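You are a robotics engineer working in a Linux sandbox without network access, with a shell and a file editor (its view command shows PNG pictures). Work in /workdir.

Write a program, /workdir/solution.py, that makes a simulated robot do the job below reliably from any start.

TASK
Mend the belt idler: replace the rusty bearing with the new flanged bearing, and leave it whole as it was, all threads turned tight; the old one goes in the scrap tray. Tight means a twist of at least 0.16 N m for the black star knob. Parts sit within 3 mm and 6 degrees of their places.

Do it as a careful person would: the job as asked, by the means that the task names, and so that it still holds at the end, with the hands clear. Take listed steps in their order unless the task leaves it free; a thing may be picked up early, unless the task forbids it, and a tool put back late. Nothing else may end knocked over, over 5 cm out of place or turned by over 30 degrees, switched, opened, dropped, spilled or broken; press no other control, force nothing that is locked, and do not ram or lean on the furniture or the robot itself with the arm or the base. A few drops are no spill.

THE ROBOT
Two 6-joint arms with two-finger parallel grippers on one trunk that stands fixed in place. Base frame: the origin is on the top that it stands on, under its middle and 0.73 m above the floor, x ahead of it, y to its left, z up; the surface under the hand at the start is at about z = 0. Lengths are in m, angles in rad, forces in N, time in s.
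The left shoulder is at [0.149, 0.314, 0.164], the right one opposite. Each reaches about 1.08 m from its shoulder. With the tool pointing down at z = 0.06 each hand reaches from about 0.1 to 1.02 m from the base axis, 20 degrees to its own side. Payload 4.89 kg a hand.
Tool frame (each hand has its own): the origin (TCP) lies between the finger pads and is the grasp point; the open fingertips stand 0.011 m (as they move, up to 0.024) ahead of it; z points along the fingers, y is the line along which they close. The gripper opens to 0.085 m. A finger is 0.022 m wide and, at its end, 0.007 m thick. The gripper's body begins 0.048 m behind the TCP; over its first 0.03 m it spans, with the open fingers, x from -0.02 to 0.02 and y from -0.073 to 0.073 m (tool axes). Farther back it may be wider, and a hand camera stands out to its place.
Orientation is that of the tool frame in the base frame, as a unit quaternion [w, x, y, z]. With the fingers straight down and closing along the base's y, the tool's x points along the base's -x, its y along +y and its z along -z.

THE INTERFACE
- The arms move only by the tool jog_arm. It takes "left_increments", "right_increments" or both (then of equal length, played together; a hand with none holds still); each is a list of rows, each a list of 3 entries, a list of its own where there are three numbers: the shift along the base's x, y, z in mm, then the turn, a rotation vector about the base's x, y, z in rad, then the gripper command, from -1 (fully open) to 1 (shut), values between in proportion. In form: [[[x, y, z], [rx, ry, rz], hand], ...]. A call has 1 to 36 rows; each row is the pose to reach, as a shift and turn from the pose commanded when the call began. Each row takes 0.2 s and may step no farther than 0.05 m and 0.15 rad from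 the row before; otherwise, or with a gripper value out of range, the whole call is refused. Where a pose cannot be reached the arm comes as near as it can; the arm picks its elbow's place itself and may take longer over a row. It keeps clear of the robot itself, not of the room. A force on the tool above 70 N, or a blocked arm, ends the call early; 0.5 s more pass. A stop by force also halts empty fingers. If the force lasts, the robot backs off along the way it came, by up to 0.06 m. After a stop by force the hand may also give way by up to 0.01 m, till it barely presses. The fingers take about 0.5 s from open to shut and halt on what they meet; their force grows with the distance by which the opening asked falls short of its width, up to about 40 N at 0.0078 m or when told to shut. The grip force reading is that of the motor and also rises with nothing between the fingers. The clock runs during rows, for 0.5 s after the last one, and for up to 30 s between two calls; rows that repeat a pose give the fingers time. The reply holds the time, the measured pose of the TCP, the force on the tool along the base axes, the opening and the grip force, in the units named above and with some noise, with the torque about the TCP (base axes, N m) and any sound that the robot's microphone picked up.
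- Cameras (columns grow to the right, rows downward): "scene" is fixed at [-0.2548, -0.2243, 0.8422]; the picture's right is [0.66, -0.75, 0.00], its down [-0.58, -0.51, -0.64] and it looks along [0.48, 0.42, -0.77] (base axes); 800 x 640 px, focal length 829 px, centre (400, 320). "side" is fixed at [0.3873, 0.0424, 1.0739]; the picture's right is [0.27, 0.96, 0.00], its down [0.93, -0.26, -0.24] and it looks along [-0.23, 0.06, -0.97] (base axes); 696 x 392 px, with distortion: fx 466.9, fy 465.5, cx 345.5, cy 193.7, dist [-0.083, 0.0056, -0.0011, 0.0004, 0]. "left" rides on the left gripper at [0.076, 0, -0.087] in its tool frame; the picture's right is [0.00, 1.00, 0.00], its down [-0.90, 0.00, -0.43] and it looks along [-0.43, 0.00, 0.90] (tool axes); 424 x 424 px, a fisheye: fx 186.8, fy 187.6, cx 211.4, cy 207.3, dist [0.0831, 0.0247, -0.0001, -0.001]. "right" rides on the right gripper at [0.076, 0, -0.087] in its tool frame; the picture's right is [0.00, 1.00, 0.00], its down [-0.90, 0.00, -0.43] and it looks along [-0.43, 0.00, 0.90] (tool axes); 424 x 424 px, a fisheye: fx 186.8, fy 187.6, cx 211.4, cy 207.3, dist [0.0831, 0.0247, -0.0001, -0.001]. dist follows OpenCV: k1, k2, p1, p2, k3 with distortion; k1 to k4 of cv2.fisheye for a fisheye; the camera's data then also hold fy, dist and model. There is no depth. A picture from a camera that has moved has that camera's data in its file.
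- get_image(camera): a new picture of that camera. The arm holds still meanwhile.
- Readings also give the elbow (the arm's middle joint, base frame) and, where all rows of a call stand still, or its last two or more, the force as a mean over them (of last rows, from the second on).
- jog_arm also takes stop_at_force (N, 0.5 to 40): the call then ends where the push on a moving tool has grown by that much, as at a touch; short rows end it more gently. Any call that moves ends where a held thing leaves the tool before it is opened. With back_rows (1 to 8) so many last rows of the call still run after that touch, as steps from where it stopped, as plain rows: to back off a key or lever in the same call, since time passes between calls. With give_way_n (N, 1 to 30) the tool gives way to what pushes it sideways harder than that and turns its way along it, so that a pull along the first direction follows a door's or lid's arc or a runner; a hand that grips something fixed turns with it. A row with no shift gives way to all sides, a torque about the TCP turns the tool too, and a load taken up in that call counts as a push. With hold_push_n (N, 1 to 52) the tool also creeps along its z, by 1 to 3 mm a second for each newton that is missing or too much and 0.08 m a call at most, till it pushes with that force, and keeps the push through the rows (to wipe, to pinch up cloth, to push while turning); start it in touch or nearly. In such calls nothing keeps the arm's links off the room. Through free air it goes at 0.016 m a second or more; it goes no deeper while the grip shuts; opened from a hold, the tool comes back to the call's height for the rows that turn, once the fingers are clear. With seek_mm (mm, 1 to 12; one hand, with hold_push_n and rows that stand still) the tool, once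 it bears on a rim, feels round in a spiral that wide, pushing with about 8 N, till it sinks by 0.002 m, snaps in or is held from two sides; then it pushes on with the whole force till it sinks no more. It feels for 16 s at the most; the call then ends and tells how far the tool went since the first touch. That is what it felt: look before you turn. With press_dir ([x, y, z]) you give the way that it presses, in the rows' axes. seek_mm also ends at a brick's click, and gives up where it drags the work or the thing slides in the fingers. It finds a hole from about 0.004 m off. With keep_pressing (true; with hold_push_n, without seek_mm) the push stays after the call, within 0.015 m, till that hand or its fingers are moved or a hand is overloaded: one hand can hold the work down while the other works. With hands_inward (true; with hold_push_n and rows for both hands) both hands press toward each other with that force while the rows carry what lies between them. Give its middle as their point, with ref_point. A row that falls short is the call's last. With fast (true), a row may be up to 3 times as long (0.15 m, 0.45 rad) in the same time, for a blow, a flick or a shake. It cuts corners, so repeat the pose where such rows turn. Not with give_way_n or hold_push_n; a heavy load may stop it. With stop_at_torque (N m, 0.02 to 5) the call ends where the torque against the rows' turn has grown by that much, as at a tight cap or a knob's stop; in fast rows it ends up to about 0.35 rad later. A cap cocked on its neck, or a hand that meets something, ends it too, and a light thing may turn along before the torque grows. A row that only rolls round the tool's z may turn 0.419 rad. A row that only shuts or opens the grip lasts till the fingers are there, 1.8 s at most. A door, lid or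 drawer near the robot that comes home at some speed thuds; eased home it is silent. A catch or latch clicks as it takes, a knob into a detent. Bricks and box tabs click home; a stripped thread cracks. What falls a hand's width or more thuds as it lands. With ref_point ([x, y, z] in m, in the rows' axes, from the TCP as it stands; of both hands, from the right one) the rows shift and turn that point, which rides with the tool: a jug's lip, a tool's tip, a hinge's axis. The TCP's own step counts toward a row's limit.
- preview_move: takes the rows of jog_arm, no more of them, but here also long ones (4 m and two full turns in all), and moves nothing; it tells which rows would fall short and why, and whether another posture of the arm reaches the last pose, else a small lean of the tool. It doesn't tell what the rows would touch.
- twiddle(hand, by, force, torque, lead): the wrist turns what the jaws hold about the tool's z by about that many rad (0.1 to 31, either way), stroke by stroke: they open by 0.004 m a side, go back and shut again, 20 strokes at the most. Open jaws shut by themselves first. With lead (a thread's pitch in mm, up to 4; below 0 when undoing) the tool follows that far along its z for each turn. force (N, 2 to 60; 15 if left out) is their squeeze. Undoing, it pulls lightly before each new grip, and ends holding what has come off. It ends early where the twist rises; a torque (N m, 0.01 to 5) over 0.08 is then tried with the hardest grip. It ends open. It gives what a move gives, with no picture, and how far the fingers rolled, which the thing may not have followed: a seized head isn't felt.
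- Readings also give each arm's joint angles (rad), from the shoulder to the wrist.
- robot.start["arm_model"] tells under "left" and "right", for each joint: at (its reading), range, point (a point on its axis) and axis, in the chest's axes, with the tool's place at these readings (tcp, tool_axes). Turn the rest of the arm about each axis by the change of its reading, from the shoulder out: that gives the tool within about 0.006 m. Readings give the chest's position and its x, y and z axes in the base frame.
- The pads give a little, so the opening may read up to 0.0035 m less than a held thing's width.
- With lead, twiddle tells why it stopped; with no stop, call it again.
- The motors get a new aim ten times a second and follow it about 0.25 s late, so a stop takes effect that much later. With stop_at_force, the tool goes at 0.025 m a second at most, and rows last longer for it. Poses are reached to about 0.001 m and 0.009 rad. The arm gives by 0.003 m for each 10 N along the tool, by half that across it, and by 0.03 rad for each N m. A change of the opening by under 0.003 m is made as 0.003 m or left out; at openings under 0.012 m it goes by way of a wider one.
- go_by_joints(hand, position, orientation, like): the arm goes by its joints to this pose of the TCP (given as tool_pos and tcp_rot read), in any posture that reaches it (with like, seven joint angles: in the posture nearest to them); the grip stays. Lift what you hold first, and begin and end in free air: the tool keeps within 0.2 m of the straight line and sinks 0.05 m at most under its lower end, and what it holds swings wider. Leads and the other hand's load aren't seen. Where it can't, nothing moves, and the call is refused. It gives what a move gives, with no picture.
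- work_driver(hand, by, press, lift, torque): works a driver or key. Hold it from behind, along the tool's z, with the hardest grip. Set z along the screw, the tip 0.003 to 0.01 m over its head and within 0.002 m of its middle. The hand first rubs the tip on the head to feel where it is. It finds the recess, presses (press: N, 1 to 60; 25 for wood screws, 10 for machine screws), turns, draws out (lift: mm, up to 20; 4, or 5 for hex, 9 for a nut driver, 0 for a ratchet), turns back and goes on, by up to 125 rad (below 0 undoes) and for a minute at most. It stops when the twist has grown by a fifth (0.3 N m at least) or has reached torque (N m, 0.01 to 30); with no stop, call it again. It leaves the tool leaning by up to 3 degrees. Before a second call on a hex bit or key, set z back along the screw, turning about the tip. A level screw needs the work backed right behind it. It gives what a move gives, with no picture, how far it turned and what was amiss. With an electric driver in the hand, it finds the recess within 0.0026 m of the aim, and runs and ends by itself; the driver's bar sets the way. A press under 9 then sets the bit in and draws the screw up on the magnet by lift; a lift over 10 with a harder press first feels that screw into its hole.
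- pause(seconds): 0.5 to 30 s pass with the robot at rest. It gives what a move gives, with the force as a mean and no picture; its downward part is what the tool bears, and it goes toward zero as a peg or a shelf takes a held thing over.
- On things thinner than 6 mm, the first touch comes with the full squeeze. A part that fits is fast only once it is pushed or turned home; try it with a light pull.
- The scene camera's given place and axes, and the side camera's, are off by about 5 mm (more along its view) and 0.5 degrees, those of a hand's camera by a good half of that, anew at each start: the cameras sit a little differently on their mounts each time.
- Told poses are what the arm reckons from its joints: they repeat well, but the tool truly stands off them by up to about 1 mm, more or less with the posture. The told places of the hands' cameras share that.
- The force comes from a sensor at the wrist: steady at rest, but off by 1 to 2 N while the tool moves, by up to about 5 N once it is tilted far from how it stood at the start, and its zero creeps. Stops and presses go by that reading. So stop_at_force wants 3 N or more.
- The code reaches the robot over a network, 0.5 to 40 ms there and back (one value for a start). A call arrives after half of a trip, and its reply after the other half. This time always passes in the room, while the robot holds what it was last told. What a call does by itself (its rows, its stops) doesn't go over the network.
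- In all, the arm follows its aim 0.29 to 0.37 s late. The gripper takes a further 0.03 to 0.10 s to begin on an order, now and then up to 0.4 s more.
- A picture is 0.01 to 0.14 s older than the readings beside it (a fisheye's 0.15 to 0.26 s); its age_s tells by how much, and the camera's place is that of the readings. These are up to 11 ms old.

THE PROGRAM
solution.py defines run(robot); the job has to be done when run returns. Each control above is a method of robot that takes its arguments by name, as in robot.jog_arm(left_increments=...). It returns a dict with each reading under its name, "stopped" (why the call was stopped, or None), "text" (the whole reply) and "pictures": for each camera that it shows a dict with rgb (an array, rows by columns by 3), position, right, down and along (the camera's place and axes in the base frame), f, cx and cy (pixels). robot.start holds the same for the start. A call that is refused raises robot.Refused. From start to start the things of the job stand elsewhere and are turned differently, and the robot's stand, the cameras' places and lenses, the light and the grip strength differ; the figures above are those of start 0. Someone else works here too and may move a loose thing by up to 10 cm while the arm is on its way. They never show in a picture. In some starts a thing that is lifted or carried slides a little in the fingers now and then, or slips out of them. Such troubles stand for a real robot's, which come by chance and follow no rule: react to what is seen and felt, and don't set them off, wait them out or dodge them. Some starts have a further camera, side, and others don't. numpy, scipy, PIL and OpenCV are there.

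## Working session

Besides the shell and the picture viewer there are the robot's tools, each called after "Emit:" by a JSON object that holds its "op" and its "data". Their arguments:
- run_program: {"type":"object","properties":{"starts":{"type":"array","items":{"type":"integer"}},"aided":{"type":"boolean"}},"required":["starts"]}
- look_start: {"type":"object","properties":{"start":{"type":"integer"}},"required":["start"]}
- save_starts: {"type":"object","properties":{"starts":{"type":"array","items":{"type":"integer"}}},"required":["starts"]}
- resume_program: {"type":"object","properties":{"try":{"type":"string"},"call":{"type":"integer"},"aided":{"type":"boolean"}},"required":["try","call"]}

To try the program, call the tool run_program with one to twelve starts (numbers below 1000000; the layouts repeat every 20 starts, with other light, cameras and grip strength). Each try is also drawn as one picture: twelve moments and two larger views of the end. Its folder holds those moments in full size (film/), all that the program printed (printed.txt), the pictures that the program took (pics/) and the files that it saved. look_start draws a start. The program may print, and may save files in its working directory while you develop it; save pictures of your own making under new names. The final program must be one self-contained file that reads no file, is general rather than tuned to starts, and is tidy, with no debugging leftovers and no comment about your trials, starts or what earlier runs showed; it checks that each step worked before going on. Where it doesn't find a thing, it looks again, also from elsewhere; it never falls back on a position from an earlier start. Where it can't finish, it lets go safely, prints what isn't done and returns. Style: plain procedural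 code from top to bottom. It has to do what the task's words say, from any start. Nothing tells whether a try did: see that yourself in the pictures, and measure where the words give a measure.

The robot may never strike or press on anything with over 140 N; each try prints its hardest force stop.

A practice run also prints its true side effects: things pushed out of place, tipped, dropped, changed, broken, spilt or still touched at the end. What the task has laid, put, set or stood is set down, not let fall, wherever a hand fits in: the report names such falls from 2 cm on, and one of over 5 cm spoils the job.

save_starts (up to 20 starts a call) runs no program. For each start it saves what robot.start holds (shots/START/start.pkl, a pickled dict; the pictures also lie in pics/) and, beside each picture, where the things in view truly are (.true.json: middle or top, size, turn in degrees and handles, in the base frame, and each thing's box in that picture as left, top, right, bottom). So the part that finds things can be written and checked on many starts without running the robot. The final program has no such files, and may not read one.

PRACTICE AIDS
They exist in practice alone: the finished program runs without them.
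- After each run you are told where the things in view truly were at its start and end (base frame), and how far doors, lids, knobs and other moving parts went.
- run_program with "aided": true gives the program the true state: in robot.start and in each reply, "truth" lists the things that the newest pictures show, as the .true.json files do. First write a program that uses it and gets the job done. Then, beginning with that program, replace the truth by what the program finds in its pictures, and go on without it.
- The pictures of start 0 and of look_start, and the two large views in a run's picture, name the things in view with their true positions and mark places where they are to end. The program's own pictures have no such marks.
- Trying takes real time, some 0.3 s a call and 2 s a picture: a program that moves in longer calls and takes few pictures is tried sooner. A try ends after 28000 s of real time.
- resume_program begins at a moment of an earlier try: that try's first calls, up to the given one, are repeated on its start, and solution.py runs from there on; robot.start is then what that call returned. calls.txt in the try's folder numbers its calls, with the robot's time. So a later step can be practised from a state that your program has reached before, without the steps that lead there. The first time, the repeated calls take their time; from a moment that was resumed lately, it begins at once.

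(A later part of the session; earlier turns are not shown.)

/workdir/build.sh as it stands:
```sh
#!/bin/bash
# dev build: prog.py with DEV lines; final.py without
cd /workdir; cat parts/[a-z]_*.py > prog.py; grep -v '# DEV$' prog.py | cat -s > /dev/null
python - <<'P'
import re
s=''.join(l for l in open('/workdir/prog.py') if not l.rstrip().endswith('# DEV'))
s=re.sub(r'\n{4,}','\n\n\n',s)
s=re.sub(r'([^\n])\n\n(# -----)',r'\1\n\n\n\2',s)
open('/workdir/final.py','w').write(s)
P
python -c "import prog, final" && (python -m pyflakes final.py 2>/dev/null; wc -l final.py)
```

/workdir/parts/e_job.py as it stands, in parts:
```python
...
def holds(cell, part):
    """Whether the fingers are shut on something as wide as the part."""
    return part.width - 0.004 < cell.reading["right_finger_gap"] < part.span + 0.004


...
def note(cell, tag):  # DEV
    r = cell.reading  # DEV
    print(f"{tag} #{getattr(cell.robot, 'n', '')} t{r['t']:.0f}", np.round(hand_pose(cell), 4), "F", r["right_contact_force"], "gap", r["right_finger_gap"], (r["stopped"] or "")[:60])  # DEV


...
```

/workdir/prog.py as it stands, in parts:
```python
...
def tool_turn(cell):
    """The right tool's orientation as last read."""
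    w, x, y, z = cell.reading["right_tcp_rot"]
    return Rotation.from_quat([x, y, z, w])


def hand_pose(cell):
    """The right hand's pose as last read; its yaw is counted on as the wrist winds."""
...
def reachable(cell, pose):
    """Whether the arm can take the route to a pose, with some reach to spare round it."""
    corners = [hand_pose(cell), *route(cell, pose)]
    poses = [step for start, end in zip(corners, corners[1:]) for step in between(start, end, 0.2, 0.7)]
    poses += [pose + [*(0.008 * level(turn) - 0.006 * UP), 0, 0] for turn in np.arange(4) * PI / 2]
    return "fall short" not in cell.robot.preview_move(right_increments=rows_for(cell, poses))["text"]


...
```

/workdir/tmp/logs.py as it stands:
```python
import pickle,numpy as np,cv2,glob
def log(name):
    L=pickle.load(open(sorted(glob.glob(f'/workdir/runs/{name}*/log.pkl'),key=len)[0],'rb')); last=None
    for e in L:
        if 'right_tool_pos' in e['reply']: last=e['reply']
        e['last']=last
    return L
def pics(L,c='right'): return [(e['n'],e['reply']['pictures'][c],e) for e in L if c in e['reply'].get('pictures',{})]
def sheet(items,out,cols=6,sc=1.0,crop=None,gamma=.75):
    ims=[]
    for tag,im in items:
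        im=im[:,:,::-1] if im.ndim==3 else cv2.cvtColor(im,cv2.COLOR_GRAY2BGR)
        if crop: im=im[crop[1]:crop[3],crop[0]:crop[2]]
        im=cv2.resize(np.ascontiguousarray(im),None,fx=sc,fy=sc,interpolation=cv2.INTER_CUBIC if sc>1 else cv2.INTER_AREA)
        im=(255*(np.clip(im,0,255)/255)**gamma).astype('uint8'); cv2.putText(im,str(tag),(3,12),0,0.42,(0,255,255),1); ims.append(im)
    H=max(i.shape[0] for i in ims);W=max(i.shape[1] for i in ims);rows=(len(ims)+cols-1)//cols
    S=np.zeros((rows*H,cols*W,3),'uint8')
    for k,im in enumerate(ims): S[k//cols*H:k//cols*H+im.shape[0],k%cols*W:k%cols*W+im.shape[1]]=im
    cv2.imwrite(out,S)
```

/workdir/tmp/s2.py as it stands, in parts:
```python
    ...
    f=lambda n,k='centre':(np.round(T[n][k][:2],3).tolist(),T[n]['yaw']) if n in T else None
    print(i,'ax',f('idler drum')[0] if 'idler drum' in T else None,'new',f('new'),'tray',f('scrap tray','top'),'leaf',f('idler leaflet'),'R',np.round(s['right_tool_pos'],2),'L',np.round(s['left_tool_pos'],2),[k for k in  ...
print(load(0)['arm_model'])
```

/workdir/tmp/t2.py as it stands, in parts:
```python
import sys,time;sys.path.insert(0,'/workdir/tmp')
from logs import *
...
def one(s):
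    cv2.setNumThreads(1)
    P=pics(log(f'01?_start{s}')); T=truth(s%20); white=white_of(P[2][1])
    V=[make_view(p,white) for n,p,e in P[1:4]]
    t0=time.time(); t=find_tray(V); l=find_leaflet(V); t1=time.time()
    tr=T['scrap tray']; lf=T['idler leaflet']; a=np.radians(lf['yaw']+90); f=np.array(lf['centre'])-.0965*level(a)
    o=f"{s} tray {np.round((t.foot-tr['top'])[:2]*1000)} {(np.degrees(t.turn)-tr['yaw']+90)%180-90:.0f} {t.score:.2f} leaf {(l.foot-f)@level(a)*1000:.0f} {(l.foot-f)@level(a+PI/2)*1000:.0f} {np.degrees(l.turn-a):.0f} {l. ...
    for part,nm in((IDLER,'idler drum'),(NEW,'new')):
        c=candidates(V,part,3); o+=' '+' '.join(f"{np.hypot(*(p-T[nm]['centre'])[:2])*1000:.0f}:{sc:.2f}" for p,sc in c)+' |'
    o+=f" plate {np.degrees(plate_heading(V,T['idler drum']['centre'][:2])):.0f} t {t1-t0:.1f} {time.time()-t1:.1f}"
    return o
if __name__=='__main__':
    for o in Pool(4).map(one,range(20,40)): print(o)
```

```bash
cd /workdir; cat runs/013_start40/dev.txt | cut -c1-190
```

```text
survey namespace(foot=array([ 0.16 , -0.082,  0.   ]), turn=np.float64(2.792526803190927), score=0.994313657283783) namespace(foot=array([0.448, 0.082, 0.   ]), turn=np.float64(-0.1745329251
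hole [0.2366 0.1147 0.1205] 0.85
hole [0.2367 0.1168 0.1205] 0.87
hole [0.2354 0.1165 0.1205] 0.84
hole [0.2352 0.1151 0.1205] 0.82
hole [0.2354 0.1152 0.1205] 0.83
hole [0.2353 0.1164 0.1205] 0.78
mount [-1.06 -0.58 -0.58  0.74  2.39  1.41] [0.23602869 0.11580174] 0.3169463494718912
  see star knob [-0.3 -0.2  0. ] 0.57 0.54
  see star knob [-0.3 -0.5  0. ] 0.52 0.64
grip star knob #46 t76 [0.2359 0.1156 0.1496 0.5593 0.0006] F [0.4, -0.8, 0.6] gap 0.0299 
unscrew #48 t145 [ 0.2351  0.1155  0.1534  3.6991 -0.0071] F [-0.2, -0.5, -0.1] gap 0.0449 
unscrew #49 t210 [0.2349 0.115  0.1555 3.6965 0.0121] F [0.2, -0.4, 0.6] gap 0.0449 
unscrew #50 t258 [0.2355 0.1153 0.1629 3.7009 0.0126] F [0.6, -0.1, -0.1] gap 0.0297 it has come off its thread and is still held
lifted #51 t259 [0.2354 0.1154 0.1904 3.7009 0.0126] F [-0.1, 0.0, 0.2] gap 0.0297 
spot [0.36 0.12 0.  ] [0.36  0.12  0.029 3.665 0.   ]
set star knob #57 t268 [0.3603 0.1198 0.0292 3.6674 0.    ] F [-0.4, -1.2, 0.8] gap 0.0297 stopped in row 14 (right hand): the force on the tool change
  stands [0.9 0.9 0. ] 0.54
  see thrust collar [0.5 0.2 0. ] -0.09 0.66
grip thrust collar #68 t283 [ 0.2361  0.1163  0.1335  3.6592 -0.004 ] F [0.7, -0.5, 1.1] gap 0.0288 
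lifted #70 t285 [ 0.2358  0.116   0.1905  3.6592 -0.0077] F [0.3, -0.6, -0.3] gap 0.0288 
spot [0.34 0.   0.  ] [0.34  0.    0.026 3.665 0.   ]
set thrust collar #76 t294 [3.3950e-01 0.0000e+00 2.5200e-02 3.6616e+00 1.9000e-03] F [0.8, -0.5, 1.2] gap 0.0288 stopped in row 14 (right hand): the force on the tool change
  stands [-0.2  0.3  0. ] 0.75
  see upper bearing [ 0.1 -0.2  0. ] -0.09 0.8
grip upper bearing #87 t309 [ 2.3580e-01  1.1590e-01  1.2240e-01  3.6699e+00 -1.9000e-03] F [0.2, -0.7, 3.3] gap 0.0425 
lifted #89 t311 [ 0.2354  0.1155  0.1892  3.6699 -0.0044] F [0.0, -0.6, -1.5] gap 0.0425 
spot [0.36 0.22 0.  ] [0.36  0.22  0.034 3.665 0.   ]
set upper bearing #95 t320 [ 3.6070e-01  2.2050e-01  3.3900e-02  3.6636e+00 -2.4000e-03] F [0.3, -0.5, 1.5] gap 0.0425 stopped in row 13 (right hand): the force on the tool change
  stands [0.7 0.5 0. ] 0.85
  see drum [0.3 0.3 0. ] -0.09 0.78
grip drum #106 t336 [ 2.3570e-01  1.1640e-01  9.2300e-02  3.6592e+00 -5.0000e-04] F [0.3, -0.5, 0.3] gap 0.0561 
lifted #108 t338 [2.3530e-01 1.1600e-01 1.8990e-01 3.6592e+00 9.0000e-04] F [0.3, -0.2, -1.7] gap 0.0561 
spot [0.36 0.34 0.  ] [0.36  0.34  0.044 3.665 0.   ]
set drum #114 t348 [3.6000e-01 3.3990e-01 4.4200e-02 3.6699e+00 4.0000e-04] F [0.4, -1.2, -1.5] gap 0.0561 stopped in row 13 (right hand): the force on the tool change
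  stands [0.2 0.6 0. ] 0.68
  see spacer [0.6 0.1 0. ] -0.09 0.35
grip spacer #125 t364 [0.236  0.1158 0.0904 3.6636 0.    ] F [0.5, -0.1, 0.9] gap 0.0185 
lifted #127 t366 [0.2361 0.1157 0.19   3.6655 0.    ] F [-0.2, -0.4, 0.4] gap 0.0185 
spot [ 0.32 -0.08  0.  ] [ 0.32  -0.08   0.032  3.403  0.   ]
set spacer #134 t376 [ 0.3206 -0.0797  0.0323  3.3963 -0.0079] F [0.3, -0.5, 1.7] gap 0.0185 stopped in row 13 (right hand): the force on the tool change
  stands [0.2 0.7 0. ] 0.8
  see rusty bearing [0.8 0.9 0. ] -0.09 0.51
grip rusty bearing #145 t393 [0.2319 0.1151 0.0637 3.4017 0.5235] F [0.7, -0.2, -1.5] gap 0.044 
lifted #147 t396 [0.2323 0.1146 0.1895 3.4039 0.5187] F [0.2, 0.3, -3.4] gap 0.044 
tray namespace(foot=array([ 0.164, -0.08 ,  0.   ]), turn=np.float64(2.792526803190927), score=0.31786003708839417)
tray namespace(foot=array([ 0.164, -0.08 ,  0.   ]), turn=np.float64(2.792526803190927), score=0.5731024146080017)
set rusty bearing #155 t407 [ 0.1561 -0.0827  0.0297  3.4022  0.5237] F [0.0, 0.1, -1.1] gap 0.044 stopped in row 12 (right hand): the force on the tool change
  stands [0.8 0.6 0. ] 0.6
  see new bearing [-0.8  3.   0. ] -0.09 0.7
  see new bearing [-0.9  2.8  0. ] -0.09 0.69
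grip new bearing #172 t424 [0.1101 0.169  0.0266 2.6175 0.5201] F [0.3, -1.0, -1.1] gap 0.0436 
lifted #174 t427 [0.1098 0.1688 0.1899 2.6176 0.518 ] F [0.4, -1.0, -3.0] gap 0.0436 
over axle #177 t431 [0.2327 0.1176 0.1682 2.617  0.5206] F [0.5, -1.3, -2.8] gap 0.0436 
slid 76.3 #179 t433 [0.2331 0.1172 0.1405 2.6191 0.5245] F [2.4, -2.8, -3.5] gap 0.0436 stopped in row 8 (right hand): the force on the tool changed
slid 15.5 #181 t440 [0.2331 0.117  0.0797 2.6173 0.5222] F [3.5, -2.9, -4.1] gap 0.0436 stopped in row 7 (right hand): the force on the tool changed
slid -0.1 #183 t447 [0.232  0.1179 0.0641 2.6183 0.5252] F [0.5, -1.1, -0.9] gap 0.0425 stopped in row 2 (right hand): the force on the tool changed
  seat new bearing -3.7 0.4
  see spacer [-0.4  0.   0. ] -0.09 0.8
  see spacer [ 0.2 -0.3  0. ] -0.09 0.72
grip spacer #196 t463 [ 3.2100e-01 -7.9300e-02  3.2700e-02  2.6133e+00 -2.5000e-03] F [-0.2, -0.5, 0.1] gap 0.0187 
lifted #198 t465 [ 0.3208 -0.0789  0.1276  2.6133 -0.0039] F [0.5, -0.6, -0.2] gap 0.0 stopped in row 7 (right hand): the held thing left the tool;
the spacer is not in the fingers: trying again
setback #198 t465 [ 0.3208 -0.0789  0.1276  2.6133 -0.0039] F [0.5, -0.6, -0.2] gap 0.0 stopped in row 7 (right hand): the held thing left the tool;
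again on axle 0.05425000000000001 0.06870445286243783
again [0.358 0.216 0.   ] 0.6178870797157288 -0.01572192033027161
again [ 0.33 -0.06  0.  ] 0.5528178215026855 0.046633802109978376
  see spacer [ 0.  -0.5  0. ] -0.09 0.67
  see spacer [-0.2 -1.2  0. ] -0.09 0.73
grip spacer #224 t506 [ 0.3299 -0.0612  0.032  -1.5651  0.    ] F [0.2, -0.9, 0.6] gap 0.0187 
lifted #226 t510 [ 0.3295 -0.0613  0.1901 -1.5651  0.    ] F [0.2, -0.7, -1.4] gap 0.0187 
over axle #229 t513 [ 0.236   0.1157  0.174  -1.5736  0.0042] F [-0.2, -0.3, 0.2] gap 0.0187 
slid -0.1 #231 t518 [ 0.2357  0.116   0.0899 -1.5651  0.0028] F [-0.3, -0.5, 0.5] gap 0.0187 stopped in row 20 (right hand): the force on the tool change
  seat spacer -1.5 0.35
  see drum [ 0.  -0.1  0. ] -0.09 0.74
  see drum [-0.1  0.2  0. ] -0.09 0.67
grip drum #244 t535 [ 3.6000e-01  3.4100e-01  4.3900e-02 -1.5736e+00  1.4000e-03] F [-0.2, -1.0, 0.5] gap 0.0561 
lifted #246 t538 [ 0.3602  0.3408  0.1896 -1.5722  0.0028] F [0.1, -0.7, -2.5] gap 0.0561 
over axle #249 t542 [ 0.2359  0.1155  0.1857 -1.5637 -0.0056] F [1.0, -0.5, -1.6] gap 0.0561 
slid 0.3 #251 t547 [ 0.2362  0.1164  0.0923 -1.5708  0.0057] F [0.3, -0.4, -1.6] gap 0.0561 stopped in row 22 (right hand): the force on the tool change
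  seat drum 0.0 0.67
  see upper bearing [1.5 0.7 0. ] -0.09 0.66
  see upper bearing [0.4 0.9 0. ] -0.09 0.65
grip upper bearing #264 t563 [ 3.606e-01  2.215e-01  3.410e-02 -1.568e+00 -1.400e-03] F [0.1, -0.6, 0.7] gap 0.0425 
lifted #266 t566 [ 0.3606  0.2214  0.1893 -1.568  -0.0085] F [1.0, -0.2, -1.6] gap 0.0425 
over axle #269 t570 [ 0.2354  0.115   0.1762 -1.5764  0.0071] F [0.5, -1.4, -1.0] gap 0.0425 
slid 1.0 #271 t573 [ 0.2356  0.1162  0.1225 -1.5708  0.0028] F [-0.7, -1.0, 1.1] gap 0.0425 stopped in row 13 (right hand): the force on the tool change
  seat upper bearing -1.3 0.56
  see thrust collar [-0.5 -0.4  0. ] -0.09 0.8
  see thrust collar [0.  0.3 0. ] -0.09 0.79
grip thrust collar #284 t589 [ 3.4000e-01  8.0000e-04  2.6300e-02 -1.5708e+00  0.0000e+00] F [0.5, -0.8, 0.5] gap 0.0288 
lifted #286 t592 [ 3.4000e-01  8.0000e-04  1.8970e-01 -1.5708e+00 -5.7000e-03] F [1.0, -0.2, -0.3] gap 0.0288 
over axle #289 t596 [ 0.236   0.1159  0.1681 -1.5708  0.0028] F [0.3, -0.7, -0.1] gap 0.0288 
slid 0.7 #291 t598 [ 0.2356  0.1163  0.1347 -1.5708  0.0042] F [0.5, 0.4, 1.8] gap 0.0288 stopped in row 9 (right hand): the force on the tool changed
  seat thrust collar 0.8 0.7
  see star knob [-0.7 -0.5  0. ] 0.52 0.6
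  see star knob [-0.4  0.3  0. ] 0.52 0.57
grip star knob #304 t614 [ 3.6060e-01  1.2120e-01  2.8600e-02 -1.6614e+00  1.0000e-04] F [0.3, -0.7, 0.8] gap 0.0299 
lifted #306 t618 [ 3.6080e-01  1.2120e-01  1.8990e-01 -1.6614e+00  1.0000e-04] F [0.3, -1.0, -0.3] gap 0.0299 
over axle #309 t624 [2.366e-01 1.154e-01 1.713e-01 7.859e-01 3.000e-04] F [0.0, -0.6, 0.0] gap 0.0299 
on tip #311 t627 [0.2358 0.1157 0.1571 0.7877 0.0008] F [0.2, 0.3, 1.1] gap 0.0299 stopped in row 9 (right hand): the force on the tool changed
started #312 t630 [ 2.3550e-01  1.1510e-01  1.5650e-01 -1.6161e+00  1.4000e-03] F [-2.3, -3.0, 3.9] gap 0.0297 
screw #313 t695 [ 0.2349  0.1142  0.1528 -1.6217 -0.0029] F [0.3, -0.9, 1.0] gap 0.0444 
screw #314 t759 [ 0.2355  0.1156  0.1502 -1.6217  0.0059] F [0.3, -0.2, 1.0] gap 0.0449 
screw #315 t794 [ 0.2352  0.1152  0.1495  0.7301 -0.0276] F [0.9, -0.5, 0.6] gap 0.0451 the twist at the wrist rose to the torque asked for
  seat star knob -0.8 0.58
The idler is mended.
```

```bash
cd /workdir; python - <<'E'
s=open('parts/e_job.py').read()
s=s.replace('''np.round(hand_pose(cell), 4), "F"''','''np.round(hand_pose(cell) * [1000, 1000, 1000, 1, 1], 2).tolist(), "F"''').replace('[:60])  # DEV','[:45])  # DEV')
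open('parts/e_job.py','w').write(s)
E
cat > tmp/ana.py <<'E'
import sys;sys.path.insert(0,'/workdir/tmp')
from logs import *
from scipy.spatial.transform import Rotation
def label(truth,prev):
    out={}
    B=[t for t in truth if t['name']=='flanged bearing']
    for t in truth:
        n={'black star knob':'knob','thrust collar':'collar','idler drum':'drum','brass spacer':'spacer','rusty bearing':'rusty','idler leaflet':'leaf'}.get(t['name'])
        if t['name']=='scrap tray' and 'centre' in t: n='tray'
        if t['name']=='flanged bearing':
            if 'new' in prev and 'upper' in prev:
                n=min(('new','upper'),key=lambda k:np.linalg.norm(np.subtract(prev[k]['centre'],t['centre']))+abs(prev[k]['tilt']-t['tilt'])/200)
            else: n='upper' if t['tilt']>90 else 'new'
        if n: out[n]=t
    return out
def ana(name,verbose=False):
    L=log(name); prev={}; rel={}
    for e in L:
        r=e['reply']; last=e['last']
        if not r.get('truth') or e['call']=='preview_move': continue
        T=label(r['truth'],prev); p=np.array(last['right_tool_pos']); w,x,y,z=last['right_tcp_rot']; R=Rotation.from_quat([x,y,z,w]); gap=last['right_finger_gap']
        wh='>'.join(e['where'].split('>')[2:-1])
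        for n,t in T.items():
            c=np.array(t['centre']); d=R.inv().apply(c-p)*1000
            inhand=np.linalg.norm(d)<45 and abs(d[1])<8 and last['right_grip_force']>10 and abs(gap-min(t['size'][:2]))<.008 and gap>.01
            if inhand:
                if n in rel and (np.linalg.norm(d-rel[n][0])>1.8 or abs(t['tilt']-rel[n][1])>1.5):
                    print(f"  #{e['n']} {n} SLID rel {np.round(rel[n][0],1)}->{np.round(d,1)} tilt {rel[n][1]}->{t['tilt']} z {p[2]:.3f} {wh}"); rel[n]=(d,t['tilt'])
                rel.setdefault(n,(d,t['tilt']))
            else:
                was=rel.pop(n,None)
                if n in prev and was is None and (np.linalg.norm(c-prev[n]['centre'])>.004 or abs(t['tilt']-prev[n]['tilt'])>3) and 'twiddle' not in e['call']:
                    print(f"  #{e['n']} {n} MOVED {prev[n]['centre']} {prev[n]['yaw']}->{t['centre']} {t['yaw']} tilt {t['tilt']} tcp {np.round(p,3)} {wh}")
                elif was is not None and 'let_go' not in wh and 'twiddle' not in e['call']:
                    print(f"  #{e['n']} {n} LEFT HAND at {t['centre']} tilt {t['tilt']} tcp {np.round(p,3)} {wh}")
        if 'left the tool' in (r.get('stopped') or ''): print(f"  #{e['n']} left the tool, tcp {np.round(p,3)} {wh}")
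        prev.update(T)
    print('  end:',{n:(t['centre'],t['tilt']) for n,t in prev.items() if n in('spacer','rusty','tray')})
if __name__=='__main__':
    import glob,os
    for a in sys.argv[1:]:
        for d in sorted(glob.glob(f'/workdir/runs/{a}*')):
            print(os.path.basename(d)); ana(os.path.basename(d))
E
python tmp/ana.py 013; python - <<'E'
import sys;sys.path.insert(0,'/workdir/tmp')
from logs import *
L=log('013_start40'); print(L[198]['reply']['text']); print([ (e['n'],len(e['reply'].get('truth') or [])) for e in L[170:230]])
E
```

```text
013_start40
  #198 spacer LEFT HAND at [0.329, -0.062, 0.015] tilt 0 tcp [ 0.321 -0.079  0.128] take
  #198 left the tool, tcp [ 0.321 -0.079  0.128] take
  end: {'rusty': ([0.159, -0.083, 0.014], 0), 'tray': ([0.159, -0.082, 0.015], 0), 'spacer': ([0.235, 0.115, 0.073], 0)}
013_start41
  #207 drum MOVED [0.059, 0.16, 0.025] -90.0->[0.088, 0.231, 0.025] -91.0 tilt 0 tcp [0.061 0.16  0.11 ] take>come_over>travel
  end: {'rusty': ([0.354, -0.192, 0.014], 0), 'tray': ([0.353, -0.188, 0.015], 0), 'spacer': ([0.185, 0.015, 0.073], 0)}
t: 465.4
left_tool_pos: [-0.0562, 0.166, 0.68]
left_tcp_rot: [0.0, 0.0, 1.0, 0.0]
left_contact_force: [0.3, -0.1, 0.0]
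left_wrist_torque: [0.03, 0.02, -0.02]
left_finger_gap: 0.0851
left_grip_force: 0.1
left_joint angles: [1.499, -0.133, 0.0, 0.67, 0.538, 1.571, 1.499]
left_elbow: [0.049, 0.475, 0.5851]
right_tool_pos: [0.3208, -0.0789, 0.1276]
right_tcp_rot: [0.0, 0.965, -0.261, -0.002]
right_contact_force: [0.5, -0.6, -0.2]
right_wrist_torque: [0.08, 0.08, -0.04]
right_finger_gap: 0.0
right_grip_force: 28.3
right_joint angles: [0.599, -0.04, 0.0, 2.203, 2.159, 1.567, -2.014]
right_elbow: [0.0419, -0.4241, 0.5889]
right joints allow a turn about the tool's z of: [5.061, -1.047]
chest position: [0.0001, 0.0001, 0.164]
chest axes: [[1.0, 0.0, 0.0], [0.0, 1.0, 0.0], [0.0, 0.0, 1.0]]
stopped in row 7 (right hand): the held thing left the tool; the commanded pose is now the measured one
[(170, 10), (171, 10), (172, 10), (173, 10), (174, 10), (175, 10), (176, 10), (177, 10), (178, 10), (179, 10), (180, 10), (181, 10), (182, 10), (183, 10), (184, 10), (185, 10), (186, 10), (187, 10), (188, 10), (189, 10), (190, 10), (191, 10), (192, 10), (193, 10), (194, 10), (195, 10), (196, 10), (197, 10), (198, 10), (199, 10), (200, 10), (201, 10), (202, 10), (203, 10), (204, 10), (205, 10), (206, 10), (207, 10), (208, 10), (209, 10), (210, 10), (211, 10), (212, 10), (213, 10), (214, 10), (215, 10), (216, 10), (217, 10), (218, 10), (219, 10), (220, 10), (221, 10), (222, 10), (223, 10), (224, 10), (225, 10), (226, 10), (227, 10), (228, 10), (229, 10)]
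```

```bash
cd /workdir; cat > tmp/ana2.py <<'E'
import sys;sys.path.insert(0,'/workdir/tmp')
from ana import *
import glob,os
for a in sys.argv[1:]:
  for d in sorted(glob.glob(f'/workdir/runs/{a}*')):
    L=log(os.path.basename(d)); prev={}; o=[]
    ax=[t for t in L[0]['reply']['truth'] if t['name'] in('idler drum','black star knob')][0]['centre'][:2]
    for e in L:
        if not e['reply'].get('truth'): continue
        T=label(e['reply']['truth'],prev); prev.update(T)
        if e['call']=='get_image' and 'over_axle' in e['where']:
            p=np.array(e['last']['right_tool_pos'])
            n=min(T,key=lambda k:np.linalg.norm(T[k]['centre']-p)); o.append(f"{n} {np.round((np.array(T[n]['centre'][:2])-ax)*1000).astype(int)} t{T[n]['tilt']}")
    print(os.path.basename(d),'; '.join(o))
E
python tmp/ana2.py 013; grep -E "slid|seat|mount|tray|tip|started" runs/013_start41/dev.txt | cut -c1-150; sed -n 170,184p runs/013_start40/calls.txt | tr '\n' ';'; python - <<'E'
import sys;sys.path.insert(0,'/workdir/tmp')
from logs import *
L=log('013_start40')
for e in L[168:186]:
    print(e['n'],e['call'],e['last']['right_tool_pos'],[(t['centre'],t['tilt']) for t in e['reply']['truth'] if t['name']=='flanged bearing' and t['tilt']<90])
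E
```

```text
013_start40 new [-1  1] t0; spacer [1 0] t0; drum [ 0 -1] t1; upper [ 0 -1] t179; collar [ 0 -1] t0; knob [1 0] t1
013_start41 new [-1  1] t0; spacer [-1  1] t0; drum [ 1 -1] t0; upper [0 0] t180; collar [1 0] t1; knob [1 1] t0
mount [ 0.75  0.35  0.08 -0.36  2.58  0.92] [0.18529277 0.01536349] 0.24994172922922075
tray namespace(foot=array([ 0.358, -0.184,  0.   ]), turn=np.float64(0.9599310885968813), score=0.31389886140823364)
tray namespace(foot=array([ 0.358, -0.184,  0.   ]), turn=np.float64(0.9599310885968813), score=0.5036653876304626)
slid 75.5 #175 t434 [0.1817 0.0159 0.1397 2.8741 0.5221] F [-0.8, -0.7, -2.8] gap 0.0429 stopped in row 8 (right hand): the force on the tool changed
slid -0.7 #177 t443 [0.1817 0.016  0.0635 2.8799 0.5223] F [-0.2, -0.5, 0.3] gap 0.0429 stopped in row 13 (right hand): the force on the tool change
  seat new bearing 2.0 0.28
slid 10.5 #197 t470 [1.859e-01 1.460e-02 1.005e-01 2.881e+00 3.000e-04] F [1.0, -0.3, -1.8] gap 0.0185 stopped in row 17 (right hand): the force on th
slid -0.5 #199 t476 [0.1859 0.0148 0.0895 2.881  0.0042] F [0.0, -0.5, -0.3] gap 0.0185 stopped in row 3 (right hand): the force on the tool changed
  seat spacer -1.5 0.22
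slid 7.5 #239 t538 [ 0.1848  0.0159  0.0995 -1.5736  0.0057] F [-0.4, 0.7, -2.8] gap 0.0561 stopped in row 20 (right hand): the force on the tool chan
slid 0.7 #241 t544 [ 0.1849  0.0161  0.0927 -1.568   0.0042] F [-0.4, 0.3, -3.3] gap 0.0561 stopped in row 3 (right hand): the force on the tool chang
  seat drum -0.8 0.54
slid 0.7 #261 t571 [ 0.1852  0.0155  0.1222 -1.5651 -0.0071] F [-0.8, 0.5, 0.4] gap 0.0422 stopped in row 13 (right hand): the force on the tool chang
  seat upper bearing -0.3 0.38
slid 6.1 #281 t596 [ 0.1845  0.0156  0.1401 -1.0472  0.0017] F [-0.5, 0.5, -2.0] gap 0.0287 stopped in row 8 (right hand): the force on the tool chang
slid 0.5 #283 t603 [ 0.1847  0.0159  0.1345 -1.0455  0.0062] F [-1.1, 0.4, 0.0] gap 0.0287 stopped in row 2 (right hand): the force on the tool change
  seat thrust collar -0.8 0.45
on tip #304 t628 [0.1847 0.0147 0.157  0.7885 0.0018] F [-0.7, -0.3, -0.2] gap 0.0297 stopped in row 9 (right hand): the force on the tool changed
started #305 t631 [ 1.8490e-01  1.5200e-02  1.5650e-01 -1.6104e+00 -1.0000e-04] F [-0.5, -3.7, 1.7] gap 0.0297 
  seat star knob -0.3 0.37
170 419.2 s get_image;171 422.1 s jog_arm;172 424.1 s jog_arm;173 424.1 s get_image;174 427.4 s jog_arm;175 427.4 s preview_move;176 429.5 s jog_arm;177 430.8 s jog_arm;178 430.8 s get_image;179 433.0 s jog_arm;180 438.5 s jog_arm;181 440.4 s jog_arm;182 445.9 s jog_arm;183 446.9 s jog_arm;184 448.2 s jog_arm;168 get_image [0.1103, 0.1665, 0.1097] [([0.112, 0.167, 0.01], 0)]
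169 jog_arm [0.1103, 0.1656, 0.0665] [([0.112, 0.167, 0.01], 0)]
170 get_image [0.1103, 0.1656, 0.0665] [([0.112, 0.167, 0.01], 0)]
171 jog_arm [0.1103, 0.1687, 0.0264] [([0.112, 0.167, 0.01], 0)]
172 jog_arm [0.1101, 0.169, 0.0266] [([0.112, 0.167, 0.01], 0)]
173 get_image [0.1101, 0.169, 0.0266] [([0.112, 0.167, 0.01], 0)]
174 jog_arm [0.1098, 0.1688, 0.1899] [([0.112, 0.167, 0.173], 1)]
175 preview_move [0.1098, 0.1688, 0.1899] [([0.112, 0.167, 0.173], 1)]
176 jog_arm [0.2327, 0.118, 0.1897] [([0.234, 0.116, 0.173], 1)]
177 jog_arm [0.2327, 0.1176, 0.1682] [([0.234, 0.116, 0.152], 0)]
178 get_image [0.2327, 0.1176, 0.1682] [([0.234, 0.116, 0.152], 0)]
179 jog_arm [0.2331, 0.1172, 0.1405] [([0.235, 0.115, 0.124], 0)]
180 jog_arm [0.2333, 0.1169, 0.1044] [([0.235, 0.115, 0.088], 1)]
181 jog_arm [0.2331, 0.117, 0.0797] [([0.235, 0.115, 0.063], 0)]
182 jog_arm [0.232, 0.1179, 0.0643] [([0.235, 0.115, 0.048], 0)]
183 jog_arm [0.232, 0.1179, 0.0641] [([0.235, 0.115, 0.048], 0)]
184 jog_arm [0.232, 0.1179, 0.0641] [([0.235, 0.115, 0.048], 0)]
185 jog_arm [0.232, 0.1176, 0.16] [([0.235, 0.115, 0.048], 0)]
```

```bash
cd /workdir; ./build.sh
```

```text
770 final.py
```

Emit:
{"op": "run_program", "data": {"starts": [42,43,44,45,46,47,48,49,50,51], "aided": true}}

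```text
start 42: the program ran to its end; ended at 791 s after 311 calls; force stops 0; side effects: none; picture: runs/014_start42/film.png
truly, at the start (base frame, m): flanged bearing middle [0.317, 0.058, 0.01], turned 16.0 degrees; idler drum middle [0.235, 0.115, 0.073], turned -90.0 degrees; flanged bearing middle [0.235, 0.115, 0.098], turned -90.0 degrees; thrust collar middle [0.235, 0.115, 0.114], turned -90.0 degrees; black star knob middle [0.235, 0.115, 0.132], turned -90.0 degrees; scrap tray top [0.282, -0.143, 0.004], turned 11.0 degrees; idler leaflet middle [0.584, 0.078, 0.133], turned -88.0 degrees; carton leaflet middle [0.836, 0.285, 0.133], turned 90.0 degrees
truly, at the end (base frame, m): flanged bearing middle [0.235, 0.115, 0.048], turned -2.0 degrees; idler drum middle [0.235, 0.115, 0.073], turned -90.0 degrees; flanged bearing middle [0.235, 0.115, 0.098], turned -90.0 degrees; thrust collar middle [0.235, 0.115, 0.114], turned -90.0 degrees; black star knob middle [0.235, 0.115, 0.132], turned 103.0 degrees; rusty bearing middle [0.281, -0.144, 0.014], turned 165.0 degrees; scrap tray top [0.282, -0.143, 0.004], turned 11.0 degrees; scrap tray middle [0.282, -0.143, 0.015], turned 11.0 degrees; idler leaflet middle [0.584, 0.078, 0.133], turned -88.0 degrees
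the new bearing is not where it was: trying again
The idler is mended.

start 43: the program ran to its end; ended at 784 s after 324 calls; force stops 0; side effects: none; picture: runs/014_start43/film.png
truly, at the start (base frame, m): flanged bearing middle [0.322, -0.016, 0.01], turned 101.0 degrees; idler drum middle [0.285, 0.065, 0.073], turned -90.0 degrees; flanged bearing middle [0.285, 0.065, 0.098], turned -90.0 degrees; thrust collar middle [0.285, 0.065, 0.114], turned -90.0 degrees; black star knob middle [0.285, 0.065, 0.132], turned -90.0 degrees; scrap tray top [0.295, -0.244, 0.004], turned -109.0 degrees; idler leaflet middle [0.595, 0.012, 0.133], turned -100.0 degrees; scrap tray middle [0.295, -0.244, 0.015], turned -109.0 degrees
truly, at the end (base frame, m): flanged bearing middle [0.285, 0.065, 0.048], turned 92.0 degrees; idler drum middle [0.285, 0.065, 0.073], turned -90.0 degrees; flanged bearing middle [0.285, 0.065, 0.098], turned -90.0 degrees; thrust collar middle [0.285, 0.065, 0.114], turned -75.0 degrees; black star knob middle [0.285, 0.065, 0.132], turned 164.0 degrees; rusty bearing middle [0.293, -0.248, 0.014], turned -150.0 degrees; scrap tray top [0.295, -0.244, 0.004], turned -109.0 degrees; scrap tray middle [0.295, -0.244, 0.015], turned -109.0 degrees; idler leaflet middle [0.595, 0.012, 0.133], turned -100.0 degrees
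the new bearing is not where it was: trying again
The idler is mended.

start 44: the program ran to its end; ended at 463 s after 169 calls; force stops 0; side effects: none; picture: runs/014_start44/film.png
truly, at the start (base frame, m): flanged bearing middle [0.224, 0.248, 0.01], turned -19.0 degrees; idler drum middle [0.135, 0.115, 0.073], turned -90.0 degrees; flanged bearing middle [0.135, 0.115, 0.098], turned -90.0 degrees; thrust collar middle [0.135, 0.115, 0.114], turned -90.0 degrees; black star knob middle [0.135, 0.115, 0.132], turned -90.0 degrees; scrap tray top [0.177, -0.113, 0.004], turned -66.0 degrees; idler leaflet middle [0.443, 0.165, 0.133], turned -90.0 degrees
truly, at the end (base frame, m): flanged bearing middle [0.224, 0.248, 0.01], turned -19.0 degrees; brass spacer middle [0.345, -0.211, 0.01], turned -29.0 degrees; idler drum middle [0.46, -0.14, 0.025], turned -135.0 degrees; flanged bearing middle [0.34, -0.14, 0.01], turned -105.0 degrees; thrust collar middle [0.26, 0.02, 0.006], turned -90.0 degrees; black star knob middle [0.26, 0.12, 0.012], turned -90.0 degrees; rusty bearing middle [0.135, 0.115, 0.048], turned -90.0 degrees; scrap tray top [0.177, -0.113, 0.004], turned -66.0 degrees; idler leaflet middle [0.443, 0.165, 0.133], turned -90.0 degrees; scrap tray middle [0.177, -0.113, 0.015], turned -66.0 degrees
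the hand was held up on its way: trying again
Not finished: the spacer cannot be found standing anywhere.

start 45: the program ran to its end; ended at 752 s after 292 calls; force stops 0; side effects: none; picture: runs/014_start45/film.png
truly, at the start (base frame, m): flanged bearing middle [0.256, -0.023, 0.01], turned -19.0 degrees; idler drum middle [0.235, 0.115, 0.073], turned -90.0 degrees; flanged bearing middle [0.235, 0.115, 0.098], turned -90.0 degrees; thrust collar middle [0.235, 0.115, 0.114], turned -90.0 degrees; black star knob middle [0.235, 0.115, 0.132], turned -90.0 degrees; rusty bearing middle [0.235, 0.115, 0.048], turned -90.0 degrees; scrap tray top [0.237, -0.191, 0.004], turned 167.0 degrees; idler leaflet middle [0.474, 0.157, 0.133], turned -73.0 degrees; scrap tray middle [0.237, -0.191, 0.015], turned 167.0 degrees
truly, at the end (base frame, m): flanged bearing middle [0.235, 0.115, 0.048], turned -43.0 degrees; idler drum middle [0.235, 0.115, 0.073], turned -110.0 degrees; flanged bearing middle [0.235, 0.115, 0.098], turned -105.0 degrees; thrust collar middle [0.235, 0.115, 0.114], turned -106.0 degrees; black star knob middle [0.235, 0.115, 0.132], turned -77.0 degrees; rusty bearing middle [0.236, -0.194, 0.014], turned 165.0 degrees; scrap tray top [0.237, -0.191, 0.004], turned 167.0 degrees; scrap tray middle [0.237, -0.191, 0.015], turned 167.0 degrees; idler leaflet middle [0.474, 0.157, 0.133], turned -73.0 degrees
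The idler is mended.

start 46: the program ran to its end; ended at 865 s after 336 calls; force stops 0; side effects: none; picture: runs/014_start46/film.png
truly, at the start (base frame, m): flanged bearing middle [0.293, -0.066, 0.01], turned -62.0 degrees; idler drum middle [0.285, 0.065, 0.073], turned -90.0 degrees; flanged bearing middle [0.285, 0.065, 0.098], turned -90.0 degrees; thrust collar middle [0.285, 0.065, 0.114], turned -90.0 degrees; black star knob middle [0.285, 0.065, 0.132], turned -90.0 degrees; scrap tray top [0.157, -0.08, 0.004], turned 167.0 degrees; idler leaflet middle [0.582, 0.097, 0.133], turned -106.0 degrees
truly, at the end (base frame, m): flanged bearing middle [0.285, 0.065, 0.048], turned -60.0 degrees; idler drum middle [0.285, 0.065, 0.073], turned -96.0 degrees; flanged bearing middle [0.285, 0.065, 0.098], turned -121.0 degrees; thrust collar middle [0.285, 0.065, 0.114], turned -75.0 degrees; black star knob middle [0.285, 0.065, 0.132], turned 103.0 degrees; rusty bearing middle [0.154, -0.083, 0.014], turned 135.0 degrees; scrap tray top [0.157, -0.08, 0.004], turned 167.0 degrees; scrap tray middle [0.157, -0.08, 0.015], turned 167.0 degrees; idler leaflet middle [0.582, 0.097, 0.133], turned -106.0 degrees
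the thrust collar is not in the fingers: trying again
The idler is mended.

start 47: the program ran to its end; ended at 657 s after 298 calls; force stops 0; side effects: none; picture: runs/014_start47/film.png
truly, at the start (base frame, m): flanged bearing middle [0.182, -0.067, 0.01], turned 128.0 degrees; idler drum middle [0.235, 0.115, 0.073], turned -90.0 degrees; flanged bearing middle [0.235, 0.115, 0.098], turned -90.0 degrees; thrust collar middle [0.235, 0.115, 0.114], turned -90.0 degrees; black star knob middle [0.235, 0.115, 0.132], turned -90.0 degrees; rusty bearing middle [0.235, 0.115, 0.048], turned -90.0 degrees; scrap tray top [0.279, -0.197, 0.004], turned -95.0 degrees; idler leaflet middle [0.494, 0.248, 0.133], turned -103.0 degrees; carton leaflet middle [0.836, 0.285, 0.133], turned 90.0 degrees; scrap tray middle [0.279, -0.197, 0.015], turned -95.0 degrees
truly, at the end (base frame, m): flanged bearing middle [0.235, 0.115, 0.048], turned 121.0 degrees; idler drum middle [0.235, 0.115, 0.073], turned -126.0 degrees; flanged bearing middle [0.235, 0.115, 0.098], turned -90.0 degrees; thrust collar middle [0.255, 0.05, 0.006], turned -90.0 degrees; black star knob middle [0.12, 0.14, 0.012], turned -32.0 degrees; rusty bearing middle [0.278, -0.202, 0.014], turned -90.0 degrees; scrap tray top [0.279, -0.197, 0.004], turned -95.0 degrees; scrap tray middle [0.279, -0.197, 0.015], turned -95.0 degrees; idler leaflet middle [0.494, 0.248, 0.133], turned -103.0 degrees
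the new bearing is not where it was: trying again
the hand was held up on its way: trying again
Not finished: the thrust collar cannot be reached.

start 48: the program ran to its end; ended at 778 s after 286 calls; force stops 0; side effects: none; picture: runs/014_start48/film.png
truly, at the start (base frame, m): flanged bearing middle [0.329, 0.008, 0.01], turned -84.0 degrees; idler drum middle [0.235, 0.115, 0.073], turned -90.0 degrees; flanged bearing middle [0.235, 0.115, 0.098], turned -90.0 degrees; thrust collar middle [0.235, 0.115, 0.114], turned -90.0 degrees; black star knob middle [0.235, 0.115, 0.132], turned -90.0 degrees; rusty bearing middle [0.235, 0.115, 0.048], turned -90.0 degrees; scrap tray top [0.388, -0.209, 0.004], turned -114.0 degrees; idler leaflet middle [0.572, 0.251, 0.133], turned -82.0 degrees; scrap tray middle [0.388, -0.209, 0.015], turned -114.0 degrees; carton leaflet middle [0.836, 0.285, 0.133], turned 90.0 degrees
truly, at the end (base frame, m): flanged bearing middle [0.235, 0.115, 0.048], turned -83.0 degrees; idler drum middle [0.235, 0.115, 0.073], turned -87.0 degrees; flanged bearing middle [0.235, 0.115, 0.098], turned -90.0 degrees; thrust collar middle [0.235, 0.115, 0.114], turned -90.0 degrees; black star knob middle [0.235, 0.115, 0.132], turned -45.0 degrees; rusty bearing middle [0.385, -0.21, 0.014], turned -105.0 degrees; scrap tray top [0.388, -0.209, 0.004], turned -114.0 degrees; scrap tray middle [0.388, -0.209, 0.015], turned -114.0 degrees
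The idler is mended.

start 49: the program ran to its end; ended at 799 s after 307 calls; force stops 0; side effects: none; picture: runs/014_start49/film.png
truly, at the start (base frame, m): flanged bearing middle [0.132, 0.165, 0.01], turned -144.0 degrees; idler drum middle [0.235, 0.115, 0.073], turned -90.0 degrees; flanged bearing middle [0.235, 0.115, 0.098], turned -90.0 degrees; thrust collar middle [0.235, 0.115, 0.114], turned -90.0 degrees; black star knob middle [0.235, 0.115, 0.132], turned -90.0 degrees; rusty bearing middle [0.235, 0.115, 0.048], turned -90.0 degrees; scrap tray top [0.32, -0.246, 0.004], turned -109.0 degrees; idler leaflet middle [0.515, 0.175, 0.133], turned -99.0 degrees; scrap tray middle [0.32, -0.246, 0.015], turned -109.0 degrees
truly, at the end (base frame, m): flanged bearing middle [0.235, 0.115, 0.048], turned -122.0 degrees; idler drum middle [0.235, 0.115, 0.073], turned -97.0 degrees; flanged bearing middle [0.235, 0.115, 0.098], turned -91.0 degrees; thrust collar middle [0.235, 0.115, 0.114], turned -90.0 degrees; black star knob middle [0.235, 0.115, 0.132], turned -122.0 degrees; rusty bearing middle [0.318, -0.251, 0.014], turned -84.0 degrees; scrap tray top [0.32, -0.246, 0.004], turned -109.0 degrees; scrap tray middle [0.32, -0.246, 0.015], turned -109.0 degrees; idler leaflet middle [0.515, 0.175, 0.133], turned -99.0 degrees
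The idler is mended.

start 50: the program ran to its end; ended at 570 s after 250 calls; force stops 0; side effects: none; picture: runs/014_start50/film.png
truly, at the start (base frame, m): flanged bearing middle [0.317, 0.139, 0.01], turned 127.0 degrees; idler drum middle [0.185, 0.065, 0.073], turned -90.0 degrees; flanged bearing middle [0.185, 0.065, 0.098], turned -90.0 degrees; thrust collar middle [0.185, 0.065, 0.114], turned -90.0 degrees; black star knob middle [0.185, 0.065, 0.132], turned -90.0 degrees; rusty bearing middle [0.185, 0.065, 0.048], turned -90.0 degrees; scrap tray top [0.219, -0.121, 0.004], turned -56.0 degrees; idler leaflet middle [0.487, 0.018, 0.133], turned -92.0 degrees; carton leaflet middle [0.786, 0.235, 0.133], turned 90.0 degrees
truly, at the end (base frame, m): flanged bearing middle [0.185, 0.065, 0.048], turned 127.0 degrees; brass spacer middle [0.185, 0.065, 0.073], turned 150.0 degrees; idler drum middle [0.117, 0.155, 0.032], turned -102.0 degrees; flanged bearing middle [0.321, 0.34, 0.01], turned -90.0 degrees; thrust collar middle [0.28, 0.24, 0.006], turned -90.0 degrees; black star knob middle [0.3, 0.041, 0.012], turned -90.0 degrees; rusty bearing middle [0.22, -0.126, 0.014], turned -150.0 degrees; scrap tray top [0.219, -0.121, 0.004], turned -56.0 degrees; idler leaflet middle [0.487, 0.018, 0.133], turned -92.0 degrees; scrap tray middle [0.219, -0.121, 0.015], turned -56.0 degrees
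the drum is not in the fingers: trying again
Not finished: the drum cannot be found standing anywhere.

start 51: the program ran to its end; ended at 778 s after 289 calls; force stops 0; side effects: none; picture: runs/014_start51/film.png
truly, at the start (base frame, m): flanged bearing middle [0.369, 0.04, 0.01], turned -19.0 degrees; idler drum middle [0.285, 0.065, 0.073], turned -90.0 degrees; flanged bearing middle [0.285, 0.065, 0.098], turned -90.0 degrees; thrust collar middle [0.285, 0.065, 0.114], turned -90.0 degrees; black star knob middle [0.285, 0.065, 0.132], turned -90.0 degrees; scrap tray top [0.17, -0.104, 0.004], turned -77.0 degrees; idler leaflet middle [0.594, 0.04, 0.133], turned -93.0 degrees
truly, at the end (base frame, m): flanged bearing middle [0.285, 0.065, 0.048], turned -30.0 degrees; idler drum middle [0.285, 0.065, 0.073], turned -127.0 degrees; flanged bearing middle [0.285, 0.065, 0.098], turned -90.0 degrees; thrust collar middle [0.285, 0.065, 0.114], turned -90.0 degrees; black star knob middle [0.285, 0.065, 0.132], turned 44.0 degrees; rusty bearing middle [0.168, -0.107, 0.014], turned -105.0 degrees; scrap tray top [0.17, -0.104, 0.004], turned -77.0 degrees; scrap tray middle [0.17, -0.104, 0.015], turned -77.0 degrees; idler leaflet middle [0.594, 0.04, 0.133], turned -93.0 degrees
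The idler is mended.
```

```bash
cd /workdir; python tmp/ana.py 014 | grep -v "  end"; python tmp/ana2.py 014
```

```text
014_start42
  #165 new MOVED [0.317, 0.058, 0.01] 16.0->[0.277, -0.013, 0.01] 13.0 tilt 0 tcp [0.322 0.055 0.066] take>come_over>travel
014_start43
  #267 new MOVED [0.322, -0.016, 0.01] 101.0->[0.285, 0.065, 0.048] 92.0 tilt 0 tcp [ 0.2   -0.059  0.034] take
  #267 rusty MOVED [0.285, 0.065, 0.048] -90.0->[0.293, -0.248, 0.014] -150.0 tilt 0 tcp [ 0.2   -0.059  0.034] take
  #314 knob SLID rel [-0.2  0.1 17. ]->[ 0.2  0.2 17.4] tilt 2->0 z 0.157 screw_on
014_start44
  #133 spacer LEFT HAND at [0.345, -0.21, 0.013] tilt 81 tcp [ 0.34 -0.24  0.19] put_aside>travel
  #133 left the tool, tcp [ 0.34 -0.24  0.19] put_aside>travel
  #134 spacer MOVED [0.345, -0.21, 0.013] -44.0->[0.346, -0.208, 0.01] -26.0 tilt 91 tcp [ 0.34 -0.24  0.19] 
014_start45
  #152 rusty SLID rel [-3.6 -0.1 16. ]->[-5.9  0.5 18.6] tilt 0->1 z 0.190 put_in_tray>travel
014_start46
  #225 drum SLID rel [-1.6  0.4 19. ]->[-0.8  0.7 22.8] tilt 0->0 z 0.096 slide_on
  #248 upper SLID rel [ 0.  -0.1 23.2]->[-0.4  0.6 27.5] tilt 180->180 z 0.175 slide_on>over_axle>travel
  #270 collar LEFT HAND at [0.397, 0.164, 0.006] tilt 1 tcp [0.4   0.159 0.19 ] take
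  #270 left the tool, tcp [0.4   0.159 0.19 ] take
  #299 collar SLID rel [ 1.2  0.  20. ]->[ 0.6  0.8 24.6] tilt 0->0 z 0.190 slide_on>over_axle>travel
014_start47
  #91 upper SLID rel [ 0.1 -0.1 23.8]->[ 0.3  0.5 26.7] tilt 180->179 z 0.190 put_aside>travel
  #255 new MOVED [0.182, -0.067, 0.01] 128.0->[0.235, 0.115, 0.048] 130.0 tilt 0 tcp [0.32  0.34  0.034] take
  #255 upper SLID rel [ 0.3  0.5 26.7]->[ 0.4  0.3 24. ] tilt 179->180 z 0.034 take
  #255 rusty MOVED [0.235, 0.115, 0.048] -90.0->[0.278, -0.202, 0.014] -90.0 tilt 0 tcp [0.32  0.34  0.034] take
  #281 collar LEFT HAND at [0.255, 0.05, 0.006] tilt 0 tcp [0.242 0.093 0.19 ] slide_on>over_axle>travel
  #281 left the tool, tcp [0.242 0.093 0.19 ] slide_on>over_axle>travel
014_start48
014_start49
  #72 collar SLID rel [-1.1  0.9 19. ]->[-1.   0.8 22.6] tilt 0->0 z 0.191 take
  #151 rusty SLID rel [-5.   0.8 15.4]->[-6.3  1.  16.5] tilt 0->0 z 0.191 put_in_tray>travel
  #298 collar SLID rel [-1.5  0.7 44.3]->[-0.4 -0.3 42.9] tilt 0->0 z 0.157 screw_on
  #298 knob SLID rel [-2.4  0.5 17.5]->[-0.3 -0.2 16.9] tilt 1->0 z 0.157 screw_on
014_start50
  #211 drum LEFT HAND at [0.117, 0.155, 0.032] tilt 78 tcp [0.06  0.159 0.174] take
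  #211 left the tool, tcp [0.06  0.159 0.174] take
014_start51
014_start42 new [1 0] t0; spacer [0 0] t0; drum [1 0] t1; upper [ 1 -1] t180; collar [1 0] t0; knob [1 1] t0
014_start43 upper [ 0 -1] t179; collar [0 0] t0; knob [ 0 -1] t2
014_start44 
014_start45 new [0 0] t0; spacer [ 0 -1] t0; drum [0 0] t0; upper [0 0] t179; collar [0 0] t0; knob [-1  1] t0
014_start46 new [ 0 -1] t0; spacer [1 0] t0; drum [1 0] t0; upper [0 0] t180; collar [0 0] t0; knob [0 0] t1
014_start47 upper [0 0] t180
014_start48 new [-1  0] t0; spacer [0 1] t0; drum [-2  1] t0; upper [0 0] t180; collar [-1  0] t1; knob [-1  0] t1
014_start49 new [0 1] t1; spacer [-1  1] t1; drum [0 1] t0; upper [2 0] t179; collar [0 1] t0; knob [-1  1] t1
014_start50 new [0 0] t1; spacer [0 0] t1
014_start51 new [1 1] t0; spacer [0 0] t0; drum [0 0] t0; upper [0 1] t180; collar [1 0] t1; knob [0 1] t1
```

```bash
cd /workdir; cat > tmp/s4.py <<'E'
import sys;sys.path.insert(0,'/workdir/tmp')
from logs import *
it=[]
for nm,n0,ks in [('014_start50',211,[0,1,3]),('014_start44',133,[0,3]),('014_start47',281,[1])]:
    P=[p for p in pics(log(nm)) if p[0]>n0]
    for k in ks: it.append((f'{nm} {P[k][0]}',P[k][1]['rgb']))
sheet(it,'tmp/a.png',cols=3,sc=1.5,crop=(45,0,380,290))
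E
python tmp/s4.py
```

```text
(no output)
```

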